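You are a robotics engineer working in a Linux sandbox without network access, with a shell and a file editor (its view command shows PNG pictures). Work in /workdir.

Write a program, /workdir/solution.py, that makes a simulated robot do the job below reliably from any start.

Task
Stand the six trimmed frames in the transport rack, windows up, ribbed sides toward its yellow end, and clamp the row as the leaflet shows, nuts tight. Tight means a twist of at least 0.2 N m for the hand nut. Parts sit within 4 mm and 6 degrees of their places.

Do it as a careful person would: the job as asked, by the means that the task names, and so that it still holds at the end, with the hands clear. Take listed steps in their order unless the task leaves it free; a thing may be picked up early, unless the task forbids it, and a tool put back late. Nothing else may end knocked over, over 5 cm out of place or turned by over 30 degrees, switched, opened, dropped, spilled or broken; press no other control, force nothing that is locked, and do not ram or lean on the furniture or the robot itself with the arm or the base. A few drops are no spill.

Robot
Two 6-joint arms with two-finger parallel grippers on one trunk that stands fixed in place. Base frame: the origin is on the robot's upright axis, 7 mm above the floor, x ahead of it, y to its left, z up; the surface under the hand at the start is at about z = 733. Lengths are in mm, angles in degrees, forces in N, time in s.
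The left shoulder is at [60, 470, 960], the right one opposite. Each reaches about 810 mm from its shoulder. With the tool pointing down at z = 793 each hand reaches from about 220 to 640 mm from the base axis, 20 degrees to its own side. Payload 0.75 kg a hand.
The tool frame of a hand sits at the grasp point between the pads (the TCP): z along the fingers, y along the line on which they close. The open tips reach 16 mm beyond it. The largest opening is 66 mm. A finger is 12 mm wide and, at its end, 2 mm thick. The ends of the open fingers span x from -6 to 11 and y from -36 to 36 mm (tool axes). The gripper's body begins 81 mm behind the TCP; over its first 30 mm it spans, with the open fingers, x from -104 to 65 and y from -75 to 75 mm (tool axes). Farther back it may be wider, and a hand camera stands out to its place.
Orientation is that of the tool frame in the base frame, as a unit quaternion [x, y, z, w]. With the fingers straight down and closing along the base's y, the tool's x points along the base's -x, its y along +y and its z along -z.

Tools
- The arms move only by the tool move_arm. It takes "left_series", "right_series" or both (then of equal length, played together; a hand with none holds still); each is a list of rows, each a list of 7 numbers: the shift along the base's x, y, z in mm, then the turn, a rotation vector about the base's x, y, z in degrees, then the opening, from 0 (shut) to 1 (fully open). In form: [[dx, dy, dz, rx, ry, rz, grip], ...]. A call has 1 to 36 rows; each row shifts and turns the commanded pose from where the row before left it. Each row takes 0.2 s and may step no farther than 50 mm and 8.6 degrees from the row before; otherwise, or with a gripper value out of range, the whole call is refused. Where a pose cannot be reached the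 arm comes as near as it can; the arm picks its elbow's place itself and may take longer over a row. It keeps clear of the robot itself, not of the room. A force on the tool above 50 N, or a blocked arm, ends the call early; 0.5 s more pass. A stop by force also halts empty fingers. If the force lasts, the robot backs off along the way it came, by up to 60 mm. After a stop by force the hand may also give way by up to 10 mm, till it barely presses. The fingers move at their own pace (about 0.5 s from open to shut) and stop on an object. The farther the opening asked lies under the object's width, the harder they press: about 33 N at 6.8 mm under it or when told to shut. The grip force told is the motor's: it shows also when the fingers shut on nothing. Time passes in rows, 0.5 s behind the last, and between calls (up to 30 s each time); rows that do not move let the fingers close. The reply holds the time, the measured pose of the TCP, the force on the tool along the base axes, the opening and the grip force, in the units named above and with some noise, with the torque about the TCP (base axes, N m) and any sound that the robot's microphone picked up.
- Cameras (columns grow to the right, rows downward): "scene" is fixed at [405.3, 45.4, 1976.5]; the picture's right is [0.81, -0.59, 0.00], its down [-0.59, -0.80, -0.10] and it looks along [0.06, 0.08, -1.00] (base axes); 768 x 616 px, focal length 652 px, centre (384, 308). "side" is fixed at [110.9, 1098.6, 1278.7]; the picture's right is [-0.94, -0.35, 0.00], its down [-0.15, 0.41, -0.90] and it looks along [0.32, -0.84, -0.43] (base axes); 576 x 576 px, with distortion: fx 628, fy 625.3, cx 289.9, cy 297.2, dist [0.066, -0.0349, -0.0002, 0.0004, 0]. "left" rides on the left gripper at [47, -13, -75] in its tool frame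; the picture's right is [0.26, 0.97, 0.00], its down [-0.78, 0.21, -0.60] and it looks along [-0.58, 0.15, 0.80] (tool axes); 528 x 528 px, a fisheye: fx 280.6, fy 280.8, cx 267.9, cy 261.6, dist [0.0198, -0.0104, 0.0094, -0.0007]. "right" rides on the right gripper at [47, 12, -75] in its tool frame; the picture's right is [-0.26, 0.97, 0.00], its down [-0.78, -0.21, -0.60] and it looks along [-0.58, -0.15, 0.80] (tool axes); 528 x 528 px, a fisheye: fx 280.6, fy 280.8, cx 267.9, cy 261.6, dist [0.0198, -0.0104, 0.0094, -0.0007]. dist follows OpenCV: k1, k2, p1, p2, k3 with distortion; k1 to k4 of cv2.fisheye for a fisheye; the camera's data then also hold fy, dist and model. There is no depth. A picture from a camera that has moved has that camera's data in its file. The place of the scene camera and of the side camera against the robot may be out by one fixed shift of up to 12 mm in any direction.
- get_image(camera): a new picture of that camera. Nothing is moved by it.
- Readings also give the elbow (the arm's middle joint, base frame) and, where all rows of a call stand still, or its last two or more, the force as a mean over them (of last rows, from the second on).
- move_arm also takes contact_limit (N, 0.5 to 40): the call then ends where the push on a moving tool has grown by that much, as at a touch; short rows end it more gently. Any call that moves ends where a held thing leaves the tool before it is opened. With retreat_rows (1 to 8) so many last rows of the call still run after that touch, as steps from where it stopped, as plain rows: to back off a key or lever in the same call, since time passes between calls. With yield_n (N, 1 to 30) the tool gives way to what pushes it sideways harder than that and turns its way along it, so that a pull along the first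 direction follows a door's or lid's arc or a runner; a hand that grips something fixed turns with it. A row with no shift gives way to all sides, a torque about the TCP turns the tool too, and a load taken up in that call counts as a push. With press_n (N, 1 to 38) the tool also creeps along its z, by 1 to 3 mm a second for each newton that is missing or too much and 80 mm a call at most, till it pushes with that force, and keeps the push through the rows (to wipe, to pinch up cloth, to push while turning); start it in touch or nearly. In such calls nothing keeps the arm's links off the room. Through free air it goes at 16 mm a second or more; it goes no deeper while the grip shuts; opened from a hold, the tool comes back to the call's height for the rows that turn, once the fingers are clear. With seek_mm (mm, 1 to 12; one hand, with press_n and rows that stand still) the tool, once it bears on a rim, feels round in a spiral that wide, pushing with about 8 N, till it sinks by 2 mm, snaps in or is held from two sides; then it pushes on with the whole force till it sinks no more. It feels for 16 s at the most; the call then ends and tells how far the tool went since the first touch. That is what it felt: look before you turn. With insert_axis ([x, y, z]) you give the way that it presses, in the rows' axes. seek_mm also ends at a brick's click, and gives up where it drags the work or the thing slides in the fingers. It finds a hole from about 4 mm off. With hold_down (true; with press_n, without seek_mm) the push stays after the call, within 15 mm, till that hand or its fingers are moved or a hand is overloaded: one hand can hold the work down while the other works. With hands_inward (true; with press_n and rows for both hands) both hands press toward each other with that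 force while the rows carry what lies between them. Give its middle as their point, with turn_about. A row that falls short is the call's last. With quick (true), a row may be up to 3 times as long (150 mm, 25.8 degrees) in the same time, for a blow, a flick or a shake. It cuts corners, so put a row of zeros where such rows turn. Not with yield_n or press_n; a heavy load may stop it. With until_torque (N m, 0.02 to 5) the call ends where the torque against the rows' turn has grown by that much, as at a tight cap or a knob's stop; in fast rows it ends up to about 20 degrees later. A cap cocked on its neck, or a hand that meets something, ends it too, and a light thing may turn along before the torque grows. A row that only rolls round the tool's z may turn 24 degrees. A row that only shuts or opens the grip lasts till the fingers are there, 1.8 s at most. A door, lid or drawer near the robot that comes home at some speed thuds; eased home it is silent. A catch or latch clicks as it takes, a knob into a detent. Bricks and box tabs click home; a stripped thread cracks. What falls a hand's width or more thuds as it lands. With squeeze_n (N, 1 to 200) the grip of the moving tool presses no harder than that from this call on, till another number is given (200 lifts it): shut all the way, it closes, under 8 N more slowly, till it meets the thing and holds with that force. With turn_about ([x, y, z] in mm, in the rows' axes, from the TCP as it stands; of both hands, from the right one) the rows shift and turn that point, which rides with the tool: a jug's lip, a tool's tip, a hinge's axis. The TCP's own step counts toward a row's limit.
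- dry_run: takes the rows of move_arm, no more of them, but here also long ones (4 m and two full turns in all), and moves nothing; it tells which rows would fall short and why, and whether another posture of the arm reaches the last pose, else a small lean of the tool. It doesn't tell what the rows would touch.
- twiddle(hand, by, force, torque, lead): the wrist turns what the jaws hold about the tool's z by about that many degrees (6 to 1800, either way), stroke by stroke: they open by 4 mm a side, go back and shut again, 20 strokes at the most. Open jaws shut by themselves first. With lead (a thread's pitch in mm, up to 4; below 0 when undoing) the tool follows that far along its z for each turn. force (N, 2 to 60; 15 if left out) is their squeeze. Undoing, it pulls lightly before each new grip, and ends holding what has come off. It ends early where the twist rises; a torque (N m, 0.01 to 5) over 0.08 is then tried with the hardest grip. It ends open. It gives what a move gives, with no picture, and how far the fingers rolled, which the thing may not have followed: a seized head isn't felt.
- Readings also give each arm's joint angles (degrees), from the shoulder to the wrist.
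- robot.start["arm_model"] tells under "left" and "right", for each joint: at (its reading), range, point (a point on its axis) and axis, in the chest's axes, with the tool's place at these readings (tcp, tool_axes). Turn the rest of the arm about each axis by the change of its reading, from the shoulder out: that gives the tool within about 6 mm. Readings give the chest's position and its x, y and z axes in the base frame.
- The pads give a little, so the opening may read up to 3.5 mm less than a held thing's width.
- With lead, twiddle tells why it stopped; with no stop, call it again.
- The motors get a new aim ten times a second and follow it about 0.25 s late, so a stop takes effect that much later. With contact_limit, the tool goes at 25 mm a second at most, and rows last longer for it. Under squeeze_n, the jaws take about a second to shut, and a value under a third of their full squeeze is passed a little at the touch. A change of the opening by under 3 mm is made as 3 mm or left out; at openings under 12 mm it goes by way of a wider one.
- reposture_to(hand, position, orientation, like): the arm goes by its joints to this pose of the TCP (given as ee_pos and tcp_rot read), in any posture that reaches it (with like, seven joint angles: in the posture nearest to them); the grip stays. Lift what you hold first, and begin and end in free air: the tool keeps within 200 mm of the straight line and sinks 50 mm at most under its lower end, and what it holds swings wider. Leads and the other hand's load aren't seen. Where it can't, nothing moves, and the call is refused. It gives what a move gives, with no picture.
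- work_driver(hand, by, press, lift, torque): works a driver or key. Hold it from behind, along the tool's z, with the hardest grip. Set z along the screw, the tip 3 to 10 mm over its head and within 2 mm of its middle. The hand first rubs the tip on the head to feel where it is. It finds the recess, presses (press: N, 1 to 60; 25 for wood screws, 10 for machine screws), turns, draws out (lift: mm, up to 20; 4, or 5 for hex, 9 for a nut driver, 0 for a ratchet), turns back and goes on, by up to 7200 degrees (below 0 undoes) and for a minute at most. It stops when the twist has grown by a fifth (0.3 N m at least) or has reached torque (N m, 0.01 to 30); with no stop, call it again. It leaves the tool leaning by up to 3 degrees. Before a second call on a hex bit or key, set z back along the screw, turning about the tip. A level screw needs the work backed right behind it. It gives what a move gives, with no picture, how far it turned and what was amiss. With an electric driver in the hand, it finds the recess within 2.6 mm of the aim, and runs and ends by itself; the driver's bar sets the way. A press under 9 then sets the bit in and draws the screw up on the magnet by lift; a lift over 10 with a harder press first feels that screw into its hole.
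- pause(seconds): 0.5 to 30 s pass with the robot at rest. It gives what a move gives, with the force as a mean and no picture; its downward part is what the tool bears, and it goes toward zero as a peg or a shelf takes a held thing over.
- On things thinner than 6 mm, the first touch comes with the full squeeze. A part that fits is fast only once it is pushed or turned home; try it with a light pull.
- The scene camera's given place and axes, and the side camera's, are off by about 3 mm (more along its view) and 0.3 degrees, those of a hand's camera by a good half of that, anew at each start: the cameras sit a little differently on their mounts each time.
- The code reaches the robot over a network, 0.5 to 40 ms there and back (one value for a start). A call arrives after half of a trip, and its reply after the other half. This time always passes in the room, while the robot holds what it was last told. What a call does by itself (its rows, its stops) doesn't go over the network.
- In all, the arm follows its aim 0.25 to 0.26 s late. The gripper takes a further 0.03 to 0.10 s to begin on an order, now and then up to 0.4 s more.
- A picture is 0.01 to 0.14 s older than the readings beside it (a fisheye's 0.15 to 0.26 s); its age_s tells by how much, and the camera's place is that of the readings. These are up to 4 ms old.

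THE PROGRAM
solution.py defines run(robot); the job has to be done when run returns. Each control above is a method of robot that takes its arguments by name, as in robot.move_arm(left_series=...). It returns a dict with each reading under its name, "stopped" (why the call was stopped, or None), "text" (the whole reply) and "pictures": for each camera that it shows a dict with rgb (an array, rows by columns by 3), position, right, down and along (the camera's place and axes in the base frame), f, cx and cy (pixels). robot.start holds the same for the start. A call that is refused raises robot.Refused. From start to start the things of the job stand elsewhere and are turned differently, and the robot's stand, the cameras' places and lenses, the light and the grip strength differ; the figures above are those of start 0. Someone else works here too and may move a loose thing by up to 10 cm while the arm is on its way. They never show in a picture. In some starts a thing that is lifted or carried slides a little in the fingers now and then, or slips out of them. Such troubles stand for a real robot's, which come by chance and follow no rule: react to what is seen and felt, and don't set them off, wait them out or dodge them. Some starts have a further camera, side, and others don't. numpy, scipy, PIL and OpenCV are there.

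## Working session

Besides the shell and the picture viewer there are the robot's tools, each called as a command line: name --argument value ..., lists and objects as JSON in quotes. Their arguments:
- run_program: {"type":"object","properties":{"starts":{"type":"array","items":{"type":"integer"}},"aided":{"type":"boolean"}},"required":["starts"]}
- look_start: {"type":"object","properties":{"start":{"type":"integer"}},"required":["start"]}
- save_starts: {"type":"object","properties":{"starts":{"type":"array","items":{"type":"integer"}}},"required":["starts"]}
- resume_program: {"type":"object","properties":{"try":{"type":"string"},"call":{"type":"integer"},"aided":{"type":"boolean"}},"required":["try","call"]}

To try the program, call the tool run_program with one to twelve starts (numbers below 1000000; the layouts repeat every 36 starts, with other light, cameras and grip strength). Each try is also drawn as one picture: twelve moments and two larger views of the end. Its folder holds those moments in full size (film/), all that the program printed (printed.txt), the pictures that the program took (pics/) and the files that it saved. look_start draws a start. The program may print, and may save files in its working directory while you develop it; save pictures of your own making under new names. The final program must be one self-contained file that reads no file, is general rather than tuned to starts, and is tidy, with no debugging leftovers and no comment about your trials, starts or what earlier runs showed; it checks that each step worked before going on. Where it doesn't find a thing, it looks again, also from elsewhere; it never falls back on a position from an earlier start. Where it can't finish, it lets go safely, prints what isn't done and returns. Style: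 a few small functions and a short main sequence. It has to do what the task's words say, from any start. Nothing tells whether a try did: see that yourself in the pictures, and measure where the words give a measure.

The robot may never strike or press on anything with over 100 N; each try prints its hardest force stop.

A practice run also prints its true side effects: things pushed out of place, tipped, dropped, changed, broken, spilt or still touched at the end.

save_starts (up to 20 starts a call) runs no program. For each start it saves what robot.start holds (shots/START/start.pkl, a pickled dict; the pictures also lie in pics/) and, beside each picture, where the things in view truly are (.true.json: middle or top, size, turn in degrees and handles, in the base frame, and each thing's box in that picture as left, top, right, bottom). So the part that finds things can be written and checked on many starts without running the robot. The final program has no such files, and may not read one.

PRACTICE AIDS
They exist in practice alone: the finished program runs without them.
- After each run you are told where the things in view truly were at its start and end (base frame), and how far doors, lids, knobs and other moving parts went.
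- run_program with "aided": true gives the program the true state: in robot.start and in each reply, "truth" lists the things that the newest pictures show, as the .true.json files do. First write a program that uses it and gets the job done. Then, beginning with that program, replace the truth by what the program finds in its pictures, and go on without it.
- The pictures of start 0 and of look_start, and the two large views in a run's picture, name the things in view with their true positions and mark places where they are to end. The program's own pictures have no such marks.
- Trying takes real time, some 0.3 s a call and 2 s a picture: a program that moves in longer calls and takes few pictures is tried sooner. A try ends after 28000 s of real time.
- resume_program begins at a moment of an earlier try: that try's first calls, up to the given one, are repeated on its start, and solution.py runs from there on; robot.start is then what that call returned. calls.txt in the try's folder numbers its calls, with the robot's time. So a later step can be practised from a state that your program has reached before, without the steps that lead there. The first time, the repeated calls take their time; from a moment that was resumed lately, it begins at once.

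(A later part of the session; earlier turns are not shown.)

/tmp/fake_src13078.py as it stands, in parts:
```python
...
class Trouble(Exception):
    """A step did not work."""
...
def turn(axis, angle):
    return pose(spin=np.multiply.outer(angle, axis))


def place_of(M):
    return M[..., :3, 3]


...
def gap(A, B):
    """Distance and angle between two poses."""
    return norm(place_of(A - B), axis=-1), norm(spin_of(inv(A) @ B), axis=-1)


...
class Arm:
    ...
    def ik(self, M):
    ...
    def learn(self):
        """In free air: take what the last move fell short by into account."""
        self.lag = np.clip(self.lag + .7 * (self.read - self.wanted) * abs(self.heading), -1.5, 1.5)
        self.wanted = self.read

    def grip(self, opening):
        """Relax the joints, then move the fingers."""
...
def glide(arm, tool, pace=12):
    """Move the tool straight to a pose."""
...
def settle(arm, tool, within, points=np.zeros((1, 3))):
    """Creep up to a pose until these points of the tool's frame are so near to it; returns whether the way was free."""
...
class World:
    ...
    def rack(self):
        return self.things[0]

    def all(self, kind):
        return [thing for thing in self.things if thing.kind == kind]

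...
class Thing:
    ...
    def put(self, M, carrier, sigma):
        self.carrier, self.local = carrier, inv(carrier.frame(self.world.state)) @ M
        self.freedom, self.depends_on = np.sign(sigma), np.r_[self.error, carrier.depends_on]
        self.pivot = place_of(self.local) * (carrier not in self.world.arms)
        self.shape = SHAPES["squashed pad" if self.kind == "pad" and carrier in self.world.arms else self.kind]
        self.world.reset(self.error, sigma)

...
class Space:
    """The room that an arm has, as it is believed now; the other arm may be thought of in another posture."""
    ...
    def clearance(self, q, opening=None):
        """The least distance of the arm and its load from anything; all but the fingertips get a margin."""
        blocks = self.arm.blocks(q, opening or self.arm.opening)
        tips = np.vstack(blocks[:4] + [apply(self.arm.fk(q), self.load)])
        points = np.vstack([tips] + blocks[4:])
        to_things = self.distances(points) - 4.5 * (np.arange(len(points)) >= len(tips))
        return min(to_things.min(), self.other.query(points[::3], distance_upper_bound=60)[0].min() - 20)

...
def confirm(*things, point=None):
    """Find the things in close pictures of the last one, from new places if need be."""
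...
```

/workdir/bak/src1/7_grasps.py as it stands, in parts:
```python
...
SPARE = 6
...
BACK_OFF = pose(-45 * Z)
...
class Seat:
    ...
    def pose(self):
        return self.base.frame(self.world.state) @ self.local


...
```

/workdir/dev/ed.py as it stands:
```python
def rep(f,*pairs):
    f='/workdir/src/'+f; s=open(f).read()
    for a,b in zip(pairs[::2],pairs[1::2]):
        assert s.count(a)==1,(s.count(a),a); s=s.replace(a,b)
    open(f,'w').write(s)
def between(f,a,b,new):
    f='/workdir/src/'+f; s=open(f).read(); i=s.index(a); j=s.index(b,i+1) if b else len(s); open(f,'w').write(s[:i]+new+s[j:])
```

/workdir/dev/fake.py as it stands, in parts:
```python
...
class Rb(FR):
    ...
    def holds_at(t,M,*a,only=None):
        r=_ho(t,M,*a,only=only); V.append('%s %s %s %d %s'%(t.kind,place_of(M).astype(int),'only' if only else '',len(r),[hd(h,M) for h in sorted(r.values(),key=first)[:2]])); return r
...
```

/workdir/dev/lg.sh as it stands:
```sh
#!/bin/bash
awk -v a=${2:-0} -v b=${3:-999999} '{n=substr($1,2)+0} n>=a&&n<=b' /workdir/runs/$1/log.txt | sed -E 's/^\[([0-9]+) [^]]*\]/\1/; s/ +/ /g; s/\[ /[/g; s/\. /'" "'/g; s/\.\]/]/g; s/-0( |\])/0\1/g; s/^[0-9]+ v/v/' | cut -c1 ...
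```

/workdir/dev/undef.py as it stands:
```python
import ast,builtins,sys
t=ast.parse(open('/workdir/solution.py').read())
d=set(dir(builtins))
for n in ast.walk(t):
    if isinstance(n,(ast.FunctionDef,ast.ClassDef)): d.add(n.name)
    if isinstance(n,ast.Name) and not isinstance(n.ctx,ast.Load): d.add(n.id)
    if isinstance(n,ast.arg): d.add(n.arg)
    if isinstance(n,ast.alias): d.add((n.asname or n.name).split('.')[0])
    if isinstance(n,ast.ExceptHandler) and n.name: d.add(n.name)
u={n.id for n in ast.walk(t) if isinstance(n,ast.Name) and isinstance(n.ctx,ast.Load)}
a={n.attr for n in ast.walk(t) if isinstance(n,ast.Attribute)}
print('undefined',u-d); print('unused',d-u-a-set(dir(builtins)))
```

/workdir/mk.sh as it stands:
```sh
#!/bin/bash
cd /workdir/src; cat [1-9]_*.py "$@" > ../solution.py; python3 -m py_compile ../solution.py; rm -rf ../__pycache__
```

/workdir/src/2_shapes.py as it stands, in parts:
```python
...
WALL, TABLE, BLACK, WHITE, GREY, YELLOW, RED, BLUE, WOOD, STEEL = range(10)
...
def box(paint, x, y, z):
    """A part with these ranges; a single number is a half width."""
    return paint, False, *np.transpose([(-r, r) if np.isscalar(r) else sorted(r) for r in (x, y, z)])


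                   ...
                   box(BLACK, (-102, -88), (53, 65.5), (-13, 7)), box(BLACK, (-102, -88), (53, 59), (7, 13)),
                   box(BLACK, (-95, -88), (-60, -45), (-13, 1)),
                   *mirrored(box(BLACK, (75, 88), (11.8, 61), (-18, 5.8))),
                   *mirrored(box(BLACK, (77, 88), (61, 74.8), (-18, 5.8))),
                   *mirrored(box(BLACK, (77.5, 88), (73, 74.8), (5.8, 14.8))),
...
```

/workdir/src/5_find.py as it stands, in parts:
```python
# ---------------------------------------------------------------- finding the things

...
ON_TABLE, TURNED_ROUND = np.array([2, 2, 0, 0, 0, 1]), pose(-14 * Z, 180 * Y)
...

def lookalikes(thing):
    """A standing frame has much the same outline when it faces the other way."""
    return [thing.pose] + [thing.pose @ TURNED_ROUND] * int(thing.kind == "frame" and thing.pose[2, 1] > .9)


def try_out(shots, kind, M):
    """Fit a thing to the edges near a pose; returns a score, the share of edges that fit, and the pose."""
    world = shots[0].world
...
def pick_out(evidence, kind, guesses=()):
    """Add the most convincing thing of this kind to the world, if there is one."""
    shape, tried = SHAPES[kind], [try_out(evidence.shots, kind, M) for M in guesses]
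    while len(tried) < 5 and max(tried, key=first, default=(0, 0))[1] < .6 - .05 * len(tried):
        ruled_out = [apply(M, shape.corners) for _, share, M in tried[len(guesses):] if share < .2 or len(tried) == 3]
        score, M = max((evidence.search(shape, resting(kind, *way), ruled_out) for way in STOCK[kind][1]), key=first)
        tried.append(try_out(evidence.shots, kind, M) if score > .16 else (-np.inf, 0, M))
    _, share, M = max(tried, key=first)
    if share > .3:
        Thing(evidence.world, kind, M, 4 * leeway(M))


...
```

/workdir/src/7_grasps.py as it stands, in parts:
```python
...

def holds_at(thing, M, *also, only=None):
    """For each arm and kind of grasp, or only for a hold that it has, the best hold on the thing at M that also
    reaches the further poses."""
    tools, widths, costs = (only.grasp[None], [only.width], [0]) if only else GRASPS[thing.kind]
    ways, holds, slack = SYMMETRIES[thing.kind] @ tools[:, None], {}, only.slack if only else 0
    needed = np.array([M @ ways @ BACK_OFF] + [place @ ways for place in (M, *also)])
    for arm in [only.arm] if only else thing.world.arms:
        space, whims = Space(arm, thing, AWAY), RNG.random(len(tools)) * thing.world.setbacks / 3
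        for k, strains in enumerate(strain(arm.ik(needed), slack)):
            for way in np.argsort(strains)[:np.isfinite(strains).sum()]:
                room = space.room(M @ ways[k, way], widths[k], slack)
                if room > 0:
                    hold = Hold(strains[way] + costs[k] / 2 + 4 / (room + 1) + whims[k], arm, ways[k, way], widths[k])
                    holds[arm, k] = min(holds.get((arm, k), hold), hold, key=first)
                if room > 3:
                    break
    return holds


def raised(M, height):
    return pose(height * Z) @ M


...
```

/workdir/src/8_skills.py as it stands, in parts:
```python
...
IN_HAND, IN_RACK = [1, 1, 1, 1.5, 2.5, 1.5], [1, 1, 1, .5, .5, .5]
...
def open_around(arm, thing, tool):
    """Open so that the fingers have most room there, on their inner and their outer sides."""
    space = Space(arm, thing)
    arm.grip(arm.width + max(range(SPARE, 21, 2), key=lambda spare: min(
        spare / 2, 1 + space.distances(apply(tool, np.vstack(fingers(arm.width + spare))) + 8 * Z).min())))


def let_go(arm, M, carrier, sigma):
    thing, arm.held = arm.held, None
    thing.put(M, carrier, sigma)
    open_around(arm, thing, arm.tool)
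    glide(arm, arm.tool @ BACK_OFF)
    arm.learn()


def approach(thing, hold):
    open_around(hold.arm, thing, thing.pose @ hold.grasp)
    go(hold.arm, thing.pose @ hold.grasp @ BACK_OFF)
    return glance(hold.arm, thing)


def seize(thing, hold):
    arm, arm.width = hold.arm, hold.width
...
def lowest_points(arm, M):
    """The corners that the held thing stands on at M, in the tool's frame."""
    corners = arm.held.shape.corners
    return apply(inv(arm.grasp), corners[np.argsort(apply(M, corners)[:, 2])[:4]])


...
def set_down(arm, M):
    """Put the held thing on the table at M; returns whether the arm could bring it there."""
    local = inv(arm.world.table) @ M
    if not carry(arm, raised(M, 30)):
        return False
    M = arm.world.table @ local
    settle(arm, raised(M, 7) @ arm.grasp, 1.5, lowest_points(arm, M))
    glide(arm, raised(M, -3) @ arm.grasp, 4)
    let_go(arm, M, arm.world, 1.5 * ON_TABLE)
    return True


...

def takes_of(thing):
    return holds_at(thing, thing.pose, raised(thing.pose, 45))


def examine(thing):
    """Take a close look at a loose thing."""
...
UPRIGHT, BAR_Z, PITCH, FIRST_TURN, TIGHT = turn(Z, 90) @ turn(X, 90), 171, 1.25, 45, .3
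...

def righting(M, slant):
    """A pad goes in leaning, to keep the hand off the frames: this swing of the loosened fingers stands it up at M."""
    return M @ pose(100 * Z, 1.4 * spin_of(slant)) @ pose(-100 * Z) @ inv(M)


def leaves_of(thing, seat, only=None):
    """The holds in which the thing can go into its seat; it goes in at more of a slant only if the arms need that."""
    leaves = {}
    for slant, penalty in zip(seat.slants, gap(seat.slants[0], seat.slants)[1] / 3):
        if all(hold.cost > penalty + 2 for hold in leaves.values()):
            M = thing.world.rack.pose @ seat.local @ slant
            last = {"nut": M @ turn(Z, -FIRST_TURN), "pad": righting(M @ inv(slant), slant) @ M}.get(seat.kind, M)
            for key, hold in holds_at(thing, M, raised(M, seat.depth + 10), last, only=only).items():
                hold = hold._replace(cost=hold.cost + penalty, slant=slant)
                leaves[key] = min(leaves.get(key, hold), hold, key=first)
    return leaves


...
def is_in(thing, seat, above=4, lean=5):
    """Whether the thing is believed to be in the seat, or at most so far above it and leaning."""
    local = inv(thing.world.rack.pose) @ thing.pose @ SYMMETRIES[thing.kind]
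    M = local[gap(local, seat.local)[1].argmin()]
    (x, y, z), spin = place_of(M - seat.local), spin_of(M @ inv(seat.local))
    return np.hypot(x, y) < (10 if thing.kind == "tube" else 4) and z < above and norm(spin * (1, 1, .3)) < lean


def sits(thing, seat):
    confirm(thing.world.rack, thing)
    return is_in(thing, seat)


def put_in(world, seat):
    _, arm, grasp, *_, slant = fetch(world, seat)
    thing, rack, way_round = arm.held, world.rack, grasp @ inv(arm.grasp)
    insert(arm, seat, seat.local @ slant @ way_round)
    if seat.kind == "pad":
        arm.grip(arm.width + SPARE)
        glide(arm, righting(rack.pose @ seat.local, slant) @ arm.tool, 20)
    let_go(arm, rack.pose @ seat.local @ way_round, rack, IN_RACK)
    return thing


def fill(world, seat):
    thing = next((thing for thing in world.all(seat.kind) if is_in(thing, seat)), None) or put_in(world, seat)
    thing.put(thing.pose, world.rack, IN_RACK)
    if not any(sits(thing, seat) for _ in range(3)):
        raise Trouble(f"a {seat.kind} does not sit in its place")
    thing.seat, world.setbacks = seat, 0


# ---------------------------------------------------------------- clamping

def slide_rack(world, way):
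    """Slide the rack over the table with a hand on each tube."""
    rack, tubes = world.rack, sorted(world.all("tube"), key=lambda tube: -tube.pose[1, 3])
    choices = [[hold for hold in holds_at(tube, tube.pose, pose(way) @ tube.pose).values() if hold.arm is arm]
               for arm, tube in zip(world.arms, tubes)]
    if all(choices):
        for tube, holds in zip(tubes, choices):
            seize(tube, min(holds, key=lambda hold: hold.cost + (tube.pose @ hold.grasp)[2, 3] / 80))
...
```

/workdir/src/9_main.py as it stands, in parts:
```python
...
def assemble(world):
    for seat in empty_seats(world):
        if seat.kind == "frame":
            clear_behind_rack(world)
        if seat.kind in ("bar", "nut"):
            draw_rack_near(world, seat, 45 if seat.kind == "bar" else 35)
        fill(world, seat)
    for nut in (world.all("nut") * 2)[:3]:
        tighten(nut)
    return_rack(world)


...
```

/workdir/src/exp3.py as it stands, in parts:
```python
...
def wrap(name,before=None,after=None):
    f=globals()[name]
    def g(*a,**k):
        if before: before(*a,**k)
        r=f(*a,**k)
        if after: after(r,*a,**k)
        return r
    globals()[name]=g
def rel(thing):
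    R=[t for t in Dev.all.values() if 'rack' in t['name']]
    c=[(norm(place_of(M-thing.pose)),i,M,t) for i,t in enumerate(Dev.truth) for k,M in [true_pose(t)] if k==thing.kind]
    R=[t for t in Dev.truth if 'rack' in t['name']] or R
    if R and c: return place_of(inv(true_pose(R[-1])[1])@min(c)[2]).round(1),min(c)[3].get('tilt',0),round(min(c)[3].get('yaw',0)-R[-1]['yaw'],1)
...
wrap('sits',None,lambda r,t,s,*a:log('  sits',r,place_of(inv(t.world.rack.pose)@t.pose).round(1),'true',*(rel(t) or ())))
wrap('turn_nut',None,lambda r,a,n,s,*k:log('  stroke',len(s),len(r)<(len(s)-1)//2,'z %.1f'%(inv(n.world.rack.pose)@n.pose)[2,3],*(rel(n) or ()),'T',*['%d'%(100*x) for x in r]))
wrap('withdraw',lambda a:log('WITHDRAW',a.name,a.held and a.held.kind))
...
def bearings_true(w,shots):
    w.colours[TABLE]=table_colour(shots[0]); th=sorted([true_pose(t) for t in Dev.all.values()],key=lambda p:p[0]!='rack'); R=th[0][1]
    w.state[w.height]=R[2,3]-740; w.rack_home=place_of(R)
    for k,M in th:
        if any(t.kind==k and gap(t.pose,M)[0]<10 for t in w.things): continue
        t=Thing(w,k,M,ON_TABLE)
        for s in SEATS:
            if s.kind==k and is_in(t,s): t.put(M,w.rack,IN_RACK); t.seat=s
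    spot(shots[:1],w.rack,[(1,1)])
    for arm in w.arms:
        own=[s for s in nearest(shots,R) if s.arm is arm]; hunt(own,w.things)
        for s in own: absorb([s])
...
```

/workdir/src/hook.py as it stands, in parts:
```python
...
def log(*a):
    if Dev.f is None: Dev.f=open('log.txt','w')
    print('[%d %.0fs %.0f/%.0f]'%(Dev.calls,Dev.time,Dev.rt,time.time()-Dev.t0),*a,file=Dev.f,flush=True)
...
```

```bash
cd /workdir/src && PYTHONPATH=../dev python3 - <<'E'
from ed import *
rep('5_find.py','if share > .3:','if share > .35:')
rep('2_shapes.py','''                   box(BLACK, (-95, -88), (-60, -45), (-13, 1)),
''','''                   box(BLACK, (-95, -88), (-60, -45), (-13, 1)),
                   *[box(BLACK, (x - 2.5, x + 2.5), (65, 70), (-1.8, 5.5)) for x in (-60, 50)],
''')
rep('7_grasps.py','def holds_at(thing, M, *also, only=None):','def holds_at(thing, M, *also, only=None, crowding=0):',
'''    reaches the further poses."""''','''    reaches the further poses. Its fingers may push the thing's neighbours aside by the crowding."""''',
'widths[k], slack)','widths[k], slack + crowding)')
between('8_skills.py','def let_go(','def approach(','''def let_go(arm, M, carrier, sigma):
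    """Open and back off. The ribs of a standing frame may catch on a finger; a short dip frees them."""
    thing, arm.held, tool = arm.held, None, arm.tool
    thing.put(M, carrier, sigma)
    if thing.kind == "frame" and M[2, 1] > .9 and carrier is not arm.other:
        arm.grip(arm.width + SPARE)
        depth = next((d for d in (8, 6) if Space(arm, thing).clearance(arm.ik(raised(tool, -d))) > -2), 4)
        glide(arm, raised(tool, -depth))
        glide(arm, tool)
    open_around(arm, thing, tool)
    glide(arm, tool @ BACK_OFF)
    arm.learn()


''')
between('8_skills.py','def righting(','def leaves_of(','')
rep('8_skills.py',
'''            last = {"nut": M @ turn(Z, -FIRST_TURN), "pad": righting(M @ inv(slant), slant) @ M}.get(seat.kind, M)
''','''            last = M @ turn(Z, -FIRST_TURN * (seat.kind == "nut"))
''',
'''    settle(arm, raised(M, 7) @ arm.grasp, 1.5, lowest_points(arm, M))
''','''    if not settle(arm, raised(M, 7) @ arm.grasp, 1.5, lowest_points(arm, M)):
        glide(arm, raised(M, 30) @ arm.grasp)
        return False
''',
'''def takes_of(thing):
    return holds_at(thing, thing.pose, raised(thing.pose, 45))
''','''def takes_of(thing):
    """The holds to pick a thing up in; after setbacks also tight ones, if there are no others."""
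    poses, crowding = (thing.pose, raised(thing.pose, 45)), min(4 * thing.world.setbacks, 10)
    return holds_at(thing, *poses) or holds_at(thing, *poses, crowding=crowding)
''',
'''def put_in(world, seat):
''','''def put_in(world, seat):
    """A pad goes in leaning, to keep the hand off the frames; the fingertips stand it up as they leave."""
''',
'''        glide(arm, righting(rack.pose @ seat.local, slant) @ arm.tool, 20)
''','''        glide(arm, pose(-rack.pose[:3, :3] @ place_of(slant)) @ arm.tool @ pose(-9 * Z))
''',
'''    thing.seat, world.setbacks = seat, 0
''','''    thing.seat, world.setbacks = seat, 0


def inspect_row(world):
    """Look whether the later steps have left each frame and pad in its seat."""
    for thing in world.all("frame") + world.all("pad"):
        with contextlib.suppress(Trouble):
            if not any(sits(thing, thing.seat) for _ in range(3)):
                thing.seat = None
        if not thing.seat:
            raise Trouble(f"a {thing.kind} has come out of its place")
''')
rep('9_main.py','''        if seat.kind in ("bar", "nut"):
''','''        if seat.kind == "bar":
            inspect_row(world)
        if seat.kind in ("bar", "nut"):
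''')
rep('exp3.py',"""            if s.kind==k and is_in(t,s): t.put(M,w.rack,IN_RACK); t.seat=s
""","""            if s.kind==k and is_in(t,s): t.put(M,w.rack,IN_RACK); t.seat=s
            elif s.kind==k=='frame' and gap(M,R@s.local)[0]<20 and os.path.exists('/workdir/dev/fool'): t.put(R@s.local,w.rack,IN_RACK); t.seat=s
""")
E
cd ..; touch dev/fool; echo 3 > dev/looks.txt; cat > src/exp6.py <<'E'
def _stop(*a): raise RuntimeError
wrap('draw_rack_near',_stop)
E
echo >> src/exp3.py; ./mk.sh hook.py exp3.py exp6.py; python3 dev/undef.py; cat dev/fake.py
```

```text
undefined set()
unused {'persistent_load', 'persistent_id', '_', 'files', '__getattr__'}
# the whole plan on a kinematic stand-in: finds planning dead ends
exec(open('/workdir/dev/lib.py').read())
class Rb(FR):
    def pause(s,**k): return None
    def get_image(s,**k): return s.start
def play(series,**k):
    for a,rows in series.items():
        a.world.robot.t+=.2*len(rows)+.5*(1+len(rows)//36); a.read=a.wanted; a.opening=a.jaws or {18:10.2,4:1.8,19:16}.get(a.width,a.width)
def spot(shots,thing,doubts,*l):
    w=thing.world
    if thing.carrier in w.arms: w.state[thing.error]=RNG.normal(size=6)*[.9,.4,.9,.7,.7,.5]
    return 1
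def try_out(shots,kind,M): Dev.n+=1; return -Dev.n,1,M
def lower(arm,M,goal): glide(arm,raised(M,max(goal,0))@arm.grasp,4); return max(goal,0)
_tt=thread_takes
def thread_takes(arm): _tt(arm); glide(arm,raised(arm.tool,-4)); return True
_tn=turn_nut
def turn_nut(arm,nut,stroke,home,opening,friction):
    if opening: out.append('T%s%d'%(arm.name[0],len(stroke))); return _tn(arm,nut,stroke,home,opening,friction)
    nut.local[2,3]=187; return [1,1]
_take=take; _fetch=fetch; _route=route
def take(t,h): out.append(h.arm.name[0].upper()+'^'*bool(h.arm.other.held)); _take(t,h)
def fetch(w,s):
    h=_fetch(w,s)
    if s.kind=='bar': out.append('@%d/%d'%(abs((h.grasp@pose(9*Z))[0,3]),gap(h.slant,pose())[1]+.1))
    if h.cost>3: out.append('(%.0f)'%h.cost)
    return h
_sr=slide_rack
def slide_rack(w,y): x=w.rack.pose[0,3]; _sr(w,y); out.append('<%d:%d>'%(y[0],w.rack.pose[0,3]-x))
def route(a,g):
    t=time.time(); r=_route(a,g)
    if time.time()-t>5: out.append('[%ds,%d]'%(time.time()-t,len(r)))
    return r
if os.environ.get('V'):
    _ho=holds_at
    def hd(h,M): T=M@h.grasp; return '%s at%s z%s q%s c%.1f'%(h.arm.name[0],place_of(h.grasp@pose(9*Z)).round().astype(int),T[:3,2].round(1),h.arm.ik(T).astype(int),h.cost)
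    def holds_at(t,M,*a,only=None):
        r=_ho(t,M,*a,only=only); V.append('%s %s %s %d %s'%(t.kind,place_of(M).astype(int),'only' if only else '',len(r),[hd(h,M) for h in sorted(r.values(),key=first)[:2]])); return r
    _be=next_exchanges
    def next_exchanges(*a,**k): rs=_be(*a,**k); r=rs and rs[0]; V.append('EX '+(str(r.in_air)+' %.1f '%r.cost+hd(r.old,r.pose)+' > '+hd(r.new,r.pose) if r else "none")); return rs
V=[]
KINDS=os.environ.get('K','frame pad tube bar nut').split()
note=Arm.note
for st in eval(sys.argv[1]):
    Arm.note=note; w=fake_world(st); w.rack_home=place_of(w.rack.pose); w.robot=Rb(st); Arm.note=lambda s,r:None; out=[]; t0=time.time(); RNG=np.random.default_rng(int(os.environ.get('SEED',0)))
    for a in w.arms: a.read=a.wanted=AWAY; a.command=a.fk(AWAY); Shot(w,a)
    for seat in SEATS+[None]:
        out.append(' '+(seat.kind[0] if seat else ''))
        V.clear()
        try:
            if not seat:
                for n in w.all('nut')*('nut' in KINDS): tighten(n)
                return_rack(w); out.append(' off%.0f'%norm(w.rack_home-place_of(w.rack.pose)))
                for a in w.arms: travel(a,AWAY)
                continue
            if seat.kind=='frame' and 'nut' in KINDS: clear_behind_rack(w)
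            if seat.kind in('bar','nut'): draw_rack_near(w,seat,45 if seat.kind=='bar' else 35)
            if seat.kind in KINDS: fill(w,seat); continue
        except Trouble as e: V and print(*V[:9],sep='\n'); out.append('XXX<%s @%s>'%(e,' '.join(f.name for f in traceback.extract_tb(e.__traceback__)[1:4])))
        if not seat or all(t.seat for t in w.all(seat.kind)): continue
        thing=next((a.held for a in w.arms if a.held),None) or min((t for t in w.all(seat.kind) if not t.seat),key=lambda t:gap(t.pose,w.rack.pose@seat.local)[0])
        for a in w.arms: a.held=None; a.read=a.wanted=AWAY; a.command=a.fk(AWAY)
        thing.put(w.rack.pose@seat.local,w.rack,IN_RACK); thing.seat=seat
    print(st,''.join(out),'%.0f/%.0f'%(time.time()-t0,w.robot.t),flush=True)
```

```bash
cd /workdir && python3 - <<'E'
s=open('dev/fake.py').read()
s=s.replace("_sr=slide_rack","""_lg=let_go
def let_go(arm,M,carrier,sigma):
    t=arm.held
    if t.kind=='frame' and M[2,1]>.9 and carrier is not arm.other:
        c=[Space(arm,t).clearance(arm.ik(raised(arm.tool,-d)),arm.width+SPARE) for d in (0,8,6,4)]
        if c[1]<-2: out.append('d'+str(np.round(c).astype(int).tolist()))
    _lg(arm,M,carrier,sigma)
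_sr=slide_rack""")
open('dev/fake.py','w').write(s)
E
(python3 dev/fake.py "range(36)" > /tmp/fake.txt 2>&1 &)
```

```text
(no output)
```

resume_program --try "032_start414" --call 696 --aided true

```text
start 414: the program ran to its end; ended at 2292 s after 385 calls; force stops 0; side effects: none; picture: runs/046_start414/film.png
truly, at the start (base frame, mm): transport rack middle [483.0, -93.0, 834.0], turned -101.0 degrees; trimmed frame middle [589.0, 147.0, 814.0], turned -9.0 degrees; trimmed frame middle [548.0, 222.0, 814.0], turned 169.0 degrees; trimmed frame middle [584.0, 302.0, 814.0], turned -14.0 degrees; trimmed frame middle [684.0, 380.0, 814.0], turned 149.0 degrees; trimmed frame middle [316.0, -364.0, 757.0], turned -5.0 degrees; trimmed frame middle [576.0, -501.0, 757.0], turned -22.0 degrees; foam pad middle [389.0, 92.0, 784.0], turned -12.0 degrees; spacer tube middle [413.0, 370.0, 827.0], turned -119.0 degrees; foam pad middle [343.0, -107.0, 784.0], turned -14.0 degrees; spacer tube middle [384.0, 317.0, 827.0], turned -119.0 degrees; hold-down bar middle [310.0, 68.0, 747.0], turned 83.0 degrees; hand nut middle [518.0, 465.0, 747.0], turned 174.0 degrees; hand nut middle [653.0, 68.0, 747.0], turned 145.0 degrees; red knob middle [563.0, 780.0, 749.0], turned -101.0 degrees; brown sample box left front ear middle [535.0, 965.0, 740.0], turned to -0.0 degrees (shut 90.0, open 0.0)
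truly, at the end (base frame, mm): transport rack middle [482.0, -94.0, 834.0], turned -100.0 degrees; trimmed frame middle [495.0, 10.0, 827.0], turned -10.0 degrees; trimmed frame middle [487.0, -32.0, 827.0], turned -10.0 degrees; trimmed frame middle [481.0, -73.0, 827.0], turned -11.0 degrees; trimmed frame middle [470.0, -114.0, 827.0], turned -11.0 degrees; trimmed frame middle [238.0, -443.0, 814.0], turned -98.0 degrees; trimmed frame middle [447.0, -195.0, 834.0], turned -10.0 degrees; foam pad middle [507.0, 42.0, 797.0], turned 80.0 degrees; spacer tube middle [452.0, -259.0, 830.0], turned -35.0 degrees; foam pad middle [458.0, -232.0, 797.0], turned -100.0 degrees; spacer tube middle [514.0, 71.0, 830.0], turned -155.0 degrees; hold-down bar middle [310.0, 68.0, 747.0], turned 83.0 degrees; hand nut middle [518.0, 465.0, 747.0], turned 174.0 degrees; hand nut middle [462.0, 500.0, 747.0], turned 118.0 degrees; spacer block middle [310.0, -901.0, 765.0], turned -101.0 degrees
truly, parts that move: brown sample box left front ear turns from 90 (shut) to 0 (open) degrees: -0 at the start, -0 to -0 on the way, -0 at the end
Trouble: a frame has come out of its place
Trouble: the right arm has no room at its goal
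Trouble: a frame is not where it should be
```

```bash
cd /workdir; W=190 dev/lg.sh 046_start414 0 400; cat /tmp/fake.txt
```

```text
2 CHECKPOINT survey
v0055_1 look_around s rack 0.71 moved 2.2 0.1 err [-0.1 0.4 2.1 0 0 -0.1]
55 FOUND ra2/0 fr2/0 fr1/0 fr1/0 fr1/0 fr2/0 fr19/9 pa1/0 tu1/0 pa1/0 tu1/0 ba1/0 nu6/0 nu6/0 le25/0 bo4/0
v0062_2 sits ll rack 0.78 moved 0.4 0.2 err [-2 2.3 0.4 0 0 -0.3]
v0062_3 sits ll frame 0.89 moved 0.5 0.6 err [-1.2 -0.8 -0.7 -0.2 0.7 0.4]
62 sits True [-106 0.9 87.2] true [-104.7 1.7 88 ] 90 90.0
v0070_4 sits ll rack 0.75 moved 0.4 0.0 err [-1.9 1.9 0.5 0 0 -0.2]
v0070_5 sits ll frame 0.75 moved 1.0 0.5 err [-1.3 -0.7 -0.3 -0.1 0.4 0.1]
70 sits True [-63.1 -0.5 87.6] true [-61.8 0.2 88 ] 90 90.0
v0078_6 sits rr rack 0.70 moved 0.8 0.2 err [-2.6 1.8 0.5 0 0 -0.4]
v0078_7 sits rr frame 0.71 moved 0.6 0.4 err [-0.3 -0.5 -0.4 -0.3 -0.2 1 ]
78 sits True [-20.6 0.9 87.5] true [-20.2 1.4 88 ] 90 89.0
v0085_8 sits rl rack 0.78 moved 0.4 0.0 err [-2.7 1.4 0.5 0 0 -0.4]
v0085_9 sits rl frame 0.84 moved 0.4 0.3 err [-0.3 -0.4 -0.7 -0.3 -0.1 0.7]
85 sits True [21 1.2 87.3] true [21.4 1.6 88 ] 90 89.0
v0092_0 sits rl rack 0.62++ moved 0.3 0.1 err [-2.4 1.2 0.4 0 0 -0.3]
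v0092_1 sits rl frame 0.74 moved 4.0 3.7 err [-4.5 0.9 -1.8 0 3.4 0.7]
92 sits False [55.7 1.2 87.2] true [60.2 0.3 89 ] 88 89.0
v0099_2 sits rl rack 0.66++ moved 0.3 0.0 err [-2.5 1.6 0.5 0 0 -0.3]
v0099_3 sits rl frame 0.62++ moved 1.1 1.0 err [-3.6 0.4 -1.5 -0.1 2.4 0.3]
99 sits False [56.5 0.8 87.5] true [60.2 0.3 89 ] 88 89.0
v0105_4 sits rl rack 0.73 moved 0.3 0.0 err [-2.3 1.9 0.7 0 0 -0.3]
v0105_5 sits rl frame 0.63+ moved 0.8 0.8 err [-2.7 0.3 -1.4 0.1 1.6 0.4]
105 sits False [57.4 0.7 87.6] true [60.2 0.3 89 ] 88 89.0
105 TROUBLE a frame has come out of its place @ assemble inspect_row
105 WITHDRAW left None
106 WITHDRAW right None
107 CHECKPOINT survey
v0160_6 look_around srr rack 0.74 moved 0.3 0.1 err [-2.1 1.7 0.8 0 0 -0.3]
160 FOUND ra2/0 fr2/0 fr1/0 fr1/0 fr1/0 fr15/8 pa1/0 tu1/0 pa1/0 tu1/0 fr3/1 ba1/0 nu6/0 nu6/0 le25/0 bo4/0
160 CHECKPOINT ('frame', 63.0)
167 try 4 0.32
167 try 5 0.29
v0167_7 examine rl frame 0.57++ moved 1.3 0.5 err [-15.8 15.4 -1.7 7.9 0.4 -177.3]
167 TAKE frame [478 -136 827] right at[0 57 -10] z[0 -0.1 -1 ] y[0.2 1 -0.1] c0.7 [39 41 59 -2 82 48]
v0173_8 approach r frame 0.23 moved 0.0 0.0 err [-15.8 15.4 -1.7 7.9 0.4 -177.3]
v0181_9 take rl frame 0.58++ moved 2.7 8.0 err [-15.4 13.7 0.2 -18.1 5.3 178.4]
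183 TROUBLE the right arm has no room at its goal @ seize approach go travel route
183 WITHDRAW left None
183 WITHDRAW right None
184 CHECKPOINT survey
v0237_0 look_around srr rack 0.74 moved 0.2 0.1 err [-2.3 1.4 0.6 0 0 -0.3]
237 FOUND ra2/0 fr2/0 fr1/0 fr1/0 fr1/0 fr14/8 pa1/0 tu1/0 pa1/0 tu1/0 ba1/0 nu6/0 nu5/0 le26/0 bo4/0 fr1/6
237 CHECKPOINT ('frame', 63.0)
245 try 3 0.29
245 try 8 0.35
v0245_1 examine lr frame 0.64++ moved 2.8 0.5 err [-12.6 12.3 -0.3 18.7 -2.2 -176.7]
245 TAKE frame [475 -139 829] right at[0 57 -10] z[0.1 -0.2 -1 ] y[-0.2 -1 0.2] c1.3 [43 42 59 -13 82 -126]
v0250_2 approach r frame 0.13 moved 0.0 0.0 err [-12.6 12.3 -0.3 18.7 -2.2 -176.7]
v0258_3 take rr frame 0.38++ moved 3.9 3.3 err [-13.1 16.2 -0.5 15.6 0.9 -178.6]
v0266_4 take rr frame 0.58++ moved 5.2 4.0 err [-9.6 13.1 -3.1 21.5 -1.2 -178.1]
v0271_5 approach r frame 0.14 moved 0.0 0.0 err [-9.6 13.1 -3.1 21.5 -1.2 -178.1]
v0277_6 take r frame 0.47 moved 0.0 0.0 err [-9.8 13.6 -3.6 23.2 -1.6 -178.4]
v0286_7 take llr frame 0.56++ moved 1.7 0.7 err [-9.3 13.4 -2.8 23.2 -1 -177.8]
286 taken open 15.7 off [-1 -0.3 0.5] [0.3 -0.4 -0.3]
286 INSERT right [35 45 52 7 89 45]
v0310_8 insert llr rack 0.56++ moved 0.4 0.0 err [-2.2 2 0.5 0 0 -0.4]
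v0310_9 insert llr frame 0.41++ moved 15.3 12.9 err [13.5 -14.8 5.2 9 -16.7 -176 ]
v0319_0 insert llr rack 0.67++ moved 0.4 0.1 err [-2.6 1.6 0.5 0 0 -0.2]
v0319_1 insert llr frame 0.45++ moved 2.4 2.3 err [17.3 -14.6 5.4 11 -17.4 -177 ]
v0329_2 insert llr rack 0.68++ moved 0.6 0.0 err [-2.1 1.2 0.6 0 0 -0.2]
v0329_3 insert llr frame 0.35++ moved 0.0 0.0 err [17.3 -14.4 5.6 11.3 -17.8 -177 ]
329 TROUBLE a frame is not where it should be @ fill put_in insert hover confirm
329 WITHDRAW left None
331 WITHDRAW right frame
v0340_4 withdraw llr frame 0.49++ moved 5.2 3.0 err [15 -13 2.6 5.4 -16.9 -178.2]
v0350_5 carry r frame 0.42 moved 0.0 0.0 err [13.6 16 0 0.4 -4.2 -179.8]
v0358_6 carry llr frame 0.35++ moved 0.0 0.0 err [13.7 15.8 1 0.6 -4.3 -179.7]
v0366_7 carry llr frame 0.40++ moved 2.2 1.6 err [15 14 1.4 0.2 -6.5 -178.9]
v0374_8 carry llr frame 0.51++ moved 1.7 0.4 err [16.3 15.4 1.3 -0.2 -6.6 -179.1]
384 WITHDRAW left None
385 WITHDRAW right None
385 END cpu 293
0  fL fL fL fL fRL^ fR pL pR tL tLR^ bL@0/0 nL nL Tl42Tr20 off0 87/1183
1  fL fL fL fLR^ fRd[-2, -4, -2, -2]R fR pL[6s,8] pR tL tLR^ bLL@10/0 nL nLR Tl42Tr18 off0 99/1331
2  fL fLR^ fLR^ fLR^ fR fRR pLL pR tL tLR^ b<-40:-40>R@0/0 nL nLR Tl19Tr41<32:32> off8 93/1466
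3  fR fR fLR^ fLL fLLR^ fL pR pL[5s,4] tLR^ tL b<-15:-15>R@0/0 nLR nL Tr41Tl41 off15 98/1395
4  fL fLR^ fL fLL fR fR pLL pR tL tLR^ bR@0/0 nL nLR Tl18Tr41 off0 81/1272
5  fL fLL fL fLR^ fRR fR pLL pR tL tLR^ bR@0/0 nL nLR Tl21Tr41 off0 81/1356
6  fL fLL fL fLL fRL^ fR pLL pR tL tLR^ b<-45:-45>L@0/0 nL nLR Tl41Tr21<37:37> off8 99/1445
7  fL fLR^ fL fLR^ fR fR pLL pR tL tLR^ bR@0/0 nL nLR Tl16Tr41 off0 85/1304
8  fL fLR^ fLR^d[5, -3, -1, 1] fLLR^ fR fR pLL pR tL tLR^ b<-35:-35>RR@0/0 nL nLR Tl19Tr22 off35 100/1421
9  fL fL fL fL fR fRR pL[5s,7] pR tL tLR^ bL@0/0 nL nLR Tl42Tr21 off0 102/1238
10  fL fL fL[5s,6] fLR^ fR fR pL[5s,7] pR tL tLR^ bR@0/0 nL nLR Tl41Tr41 off0 115/1256
11  fR fLR^ fLR fLR fRL^R^ fR pLR^ pR tL tR b<-25:-25>R@0/0 nL nLR Tl17Tr41 off25 103/1438
```

```bash
cd /workdir/src && PYTHONPATH=../dev python3 - <<'E'
from ed import *
between('8_skills.py','def inspect_row(','# ------','''def rides_high(frame):
    with contextlib.suppress(Trouble):
        confirm(frame.world.rack, frame)
    return (frame.pose - frame.world.rack.pose @ frame.seat.local)[2, 3] > 4


def inspect_row(world):
    """Look whether a later step has lifted a frame onto the walls of its slot."""
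    for frame in world.all("frame"):
        if all(rides_high(frame) for _ in range(3)):
            frame.seat = None
            raise Trouble("a frame has come out of its place")


''')
between('5_find.py','def lookalikes(','def try_out(','''def lookalikes(thing):
    """A frame that stands on the table has much the same outline when it faces the other way."""
    stands = thing.kind == "frame" and thing.pose[2, 1] > .9 and (thing.pose - thing.world.table)[2, 3] < 81
    return [thing.pose] + [thing.pose @ TURNED_ROUND] * int(stands)


''')
rep('exp3.py',"wrap('turn_nut'","wrap('rides_high',None,lambda r,t:log('  high',r,place_of(inv(t.world.rack.pose)@t.pose).round(1),'true',*(rel(t) or ())))\nwrap('turn_nut'")
E
cd ..; ./mk.sh hook.py exp3.py exp6.py; python3 dev/undef.py
```

```text
undefined set()
unused {'persistent_id', '__getattr__', 'persistent_load', 'files', '_'}
```

resume_program --try "032_start414" --call 696 --aided true

```text
start 414: the program ran to its end; ended at 2024 s after 267 calls; force stops 0; side effects: none; picture: runs/047_start414/film.png
truly, at the start (base frame, mm): transport rack middle [483.0, -93.0, 834.0], turned -101.0 degrees; trimmed frame middle [589.0, 147.0, 814.0], turned -9.0 degrees; trimmed frame middle [548.0, 222.0, 814.0], turned 169.0 degrees; trimmed frame middle [584.0, 302.0, 814.0], turned -14.0 degrees; trimmed frame middle [684.0, 380.0, 814.0], turned 149.0 degrees; trimmed frame middle [316.0, -364.0, 757.0], turned -5.0 degrees; trimmed frame middle [576.0, -501.0, 757.0], turned -22.0 degrees; foam pad middle [389.0, 92.0, 784.0], turned -12.0 degrees; spacer tube middle [413.0, 370.0, 827.0], turned -119.0 degrees; foam pad middle [343.0, -107.0, 784.0], turned -14.0 degrees; spacer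 tube middle [384.0, 317.0, 827.0], turned -119.0 degrees; hold-down bar middle [310.0, 68.0, 747.0], turned 83.0 degrees; hand nut middle [518.0, 465.0, 747.0], turned 174.0 degrees; hand nut middle [653.0, 68.0, 747.0], turned 145.0 degrees; red knob middle [563.0, 780.0, 749.0], turned -101.0 degrees; brown sample box left front ear middle [535.0, 965.0, 740.0], turned to -0.0 degrees (shut 90.0, open 0.0)
truly, at the end (base frame, mm): transport rack middle [483.0, -94.0, 834.0], turned -100.0 degrees; trimmed frame middle [496.0, 10.0, 827.0], turned -10.0 degrees; trimmed frame middle [487.0, -32.0, 827.0], turned -10.0 degrees; trimmed frame middle [481.0, -73.0, 827.0], turned -11.0 degrees; trimmed frame middle [474.0, -113.0, 827.0], turned -11.0 degrees; trimmed frame middle [463.0, -155.0, 827.0], turned -11.0 degrees; trimmed frame middle [459.0, -196.0, 827.0], turned -11.0 degrees; foam pad middle [507.0, 42.0, 797.0], turned 80.0 degrees; spacer tube middle [453.0, -259.0, 830.0], turned -34.0 degrees; foam pad middle [459.0, -231.0, 797.0], turned -101.0 degrees; spacer tube middle [514.0, 71.0, 830.0], turned -155.0 degrees; hold-down bar middle [310.0, 68.0, 747.0], turned 83.0 degrees; hand nut middle [518.0, 465.0, 747.0], turned 174.0 degrees; hand nut middle [462.0, 500.0, 747.0], turned 118.0 degrees; spacer block middle [310.0, -901.0, 765.0], turned -101.0 degrees
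truly, parts that move: brown sample box left front ear turns from 90 (shut) to 0 (open) degrees: -0 at the start, -0 to -0 on the way, -0 at the end
Trouble: a frame has come out of its place
```

```bash
cd /workdir; W=190 dev/lg.sh 047_start414 86 400; tail -n +13 /tmp/fake.txt
```

```text
v0086_8 rl rack 0.61++ moved 0.4 0.1 err [-3 1.2 1 0 0 -0.2]
v0086_9 rl frame 0.72+ moved 1.6 1.2 err [1.1 -0.2 -0.9 0 -0.7 0.3]
86 high False [22.4 1.4 87.1] true [21.4 1.6 88 ] 90 89.0
v0092_0 rl rack 0.60++ moved 0.2 0.1 err [-3.2 1.1 1 0 0 -0.1]
v0092_1 rl frame 0.86 moved 0.9 0.7 err [-0.1 0.3 -0.9 -0.4 -0.6 0.4]
92 high False [60 0.6 88.1] true [60.2 0.3 89 ] 88 89.0
v0098_2 rl rack 0.67++ moved 0.5 0.0 err [-3.5 1.6 0.9 0 0 -0.1]
v0098_3 rl frame 0.87++ moved 17.1 7.9 err [0.3 1 -0.6 -1.9 0.7 0.6]
98 high True [100.3 -12 99.1] true [100.1 -12.9 100 ] 81 89.0
v0105_4 rl rack 0.85 moved 0.2 0.1 err [-3.4 1.8 0.9 0 0 -0.2]
v0105_5 rl frame 0.86 moved 0.2 0.1 err [0.1 1.1 -1 -2.1 0.7 0.8]
105 high True [100.1 -11.9 98.8] true [100.1 -12.9 100 ] 81 89.0
v0111_6 rl rack 0.88 moved 0.3 0.1 err [-3.1 1.9 1 0 0 -0.3]
v0111_7 rl frame 0.85 moved 0.3 0.6 err [0.1 0.6 -1.1 -1.7 0.5 1.3]
111 high True [100 -12.4 98.7] true [100.1 -12.9 100 ] 81 89.0
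111 TROUBLE a frame has come out of its place @ assemble inspect_row
111 WITHDRAW left None
112 WITHDRAW right None
113 CHECKPOINT survey
v0166_8 look_around srr rack 0.82 moved 0.4 0.0 err [-2.8 1.7 1 0 0 -0.3]
166 FOUND ra2/0 fr2/0 fr1/0 fr1/0 fr1/0 fr2/0 pa1/0 tu1/0 pa1/0 tu1/0 fr1/1 ba1/0 nu6/0 nu5/0 le25/0 bo4/0
166 CHECKPOINT ('frame', 105.0)
175 try 46 0.57
v0175_9 examine rr frame 0.74 moved 1.8 0.6 err [0.1 0.8 -1.6 -1.7 0.4 0.9]
175 TAKE frame [455 -188 838] right at[0 57 -10] z[0.1 -0.2 -1 ] y[0.2 1 -0.1] c1.1 [42 33 72 -12 76 54]
v0182_0 approach r frame 0.90 moved 0.3 0.3 err [0 1 -1.5 -1.5 0.3 0.8]
v0191_1 take r frame 0.93 moved 1.0 0.7 err [-0.1 1.4 -2.4 -1.5 -0.2 0.6]
191 taken open 15.1 off [0 -0.7 0.6] [0.6 0.6 0.4]
191 INSERT right [38 28 82 -8 64 52]
v0200_2 insert llr rack 0.78 moved 0.4 0.0 err [-2.7 1.8 0.8 0 0 -0.3]
v0200_3 insert llr frame 0.79 moved 0.2 0.1 err [-1 0.1 0.3 -0.6 -0.3 0.7]
207 poke -0.6 [-1.6 1.6]
v0221_4 sits rr rack 0.78 moved 0.5 0.0 err [-2.8 1.5 0.8 0 0 -0.3]
v0221_5 sits rr frame 0.71 moved 0.3 0.2 err [0 0.1 -0.7 -0.1 -0.1 0.7]
221 sits True [104.6 1.2 87.2] true [104.7 1.1 88 ] 90 89.0
221 FILLED frame cpu 177 mem 344
v0230_6 ll rack 0.71 moved 0.6 0.1 err [-2.3 1.6 0.8 0 0 -0.3]
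v0230_7 ll frame 0.73 moved 0.8 1.7 err [-1.5 -1.4 -1 0.1 -1.7 -0.2]
230 high False [-106.2 0.3 87 ] true [-104.7 1.7 88 ] 90 90.0
v0239_8 rr rack 0.66++ moved 0.5 0.1 err [-1.8 1.7 0.7 0 0 -0.5]
v0239_9 rr frame 0.78 moved 0.3 0.2 err [-1.1 -0.4 -0.8 -0.3 -0.2 0.2]
239 high False [-62.8 -0.2 87.1] true [-61.8 0.2 88 ] 90 90.0
v0245_0 rr rack 0.71 moved 0.5 0.0 err [-2 1.4 0.6 0 0 -0.4]
v0245_1 rr frame 0.77 moved 0.4 0.2 err [-0.5 -0.1 -0.7 -0.1 0 1 ]
245 high False [-20.9 1.3 87.3] true [-20.2 1.4 88 ] 90 89.0
v0252_2 lr rack 0.77 moved 0.6 0.0 err [-1.7 1.9 0.6 0 0 -0.4]
v0252_3 lr frame 0.74 moved 0.6 0.8 err [0 -0.5 -0.7 -0.4 -0.2 0.8]
252 high False [20.3 0.9 87.2] true [20.4 1.4 88 ] 90 89.0
v0258_4 rl rack 0.72 moved 0.5 0.0 err [-2.1 1.9 0.6 0 0 -0.4]
v0258_5 rl frame 0.65++ moved 3.6 2.9 err [-0.5 0.7 -1.3 0.4 -0.3 1.1]
258 high False [63 -1.4 86.8] true [63.7 -2.1 88 ] 90 89.0
v0265_6 lr rack 0.83 moved 0.6 0.0 err [-2.6 1.9 0.5 0 0 -0.4]
v0265_7 lr frame 0.80 moved 0.5 0.5 err [-0.3 0.3 -0.7 -0.1 0 1 ]
265 high False [104.3 1.3 87.2] true [104.7 1.1 88 ] 90 89.0
265 WITHDRAW left None
266 WITHDRAW right None
267 END cpu 224
12  fL fLR^ fL fLL fR fR pL pR tL tLR^ b<-20:-20>R@0/0 nL nLR Tl20Tr41 off20 99/1288
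13  fL fL fLR^ fLR^ fRL^R^ fR pLL pR[5s,7] tL tLR^ bL@0/0 nL nLR Tl41Tr15 off0 95/1355
14  fL fLL fL fLL fR fRd[-2, -2, -2, -2] pL[6s,7] pR tL tLR^ bL@2/0 nL nLR Tl41Tr21 off0 99/1220
15  fL fLR^ fLR^ fLR^ fR fR pLL pR tL tLR^ b<-55:-55>L@1/0 nL nLR Tl41Tr21<47:47> off8 107/1470
16  fLR^L^ fLR^ fLR^ fLR^ fR fR pLL pR tL tLR^ bR@0/0 n<-70:-70>L nR Tl12Tr43<62:62> off8 114/1545
17  fL fL fL fLL fRL^ fR pLL pR tL tLR^ b<-20:-20>L@1/0 nL nLR Tl41Tr18 off20 98/1313
```

```bash
cd /workdir && pkill -f fake.py; rm dev/fool; echo 4 > dev/looks.txt; ./mk.sh hook.py exp3.py
```

```text
(no output)
```

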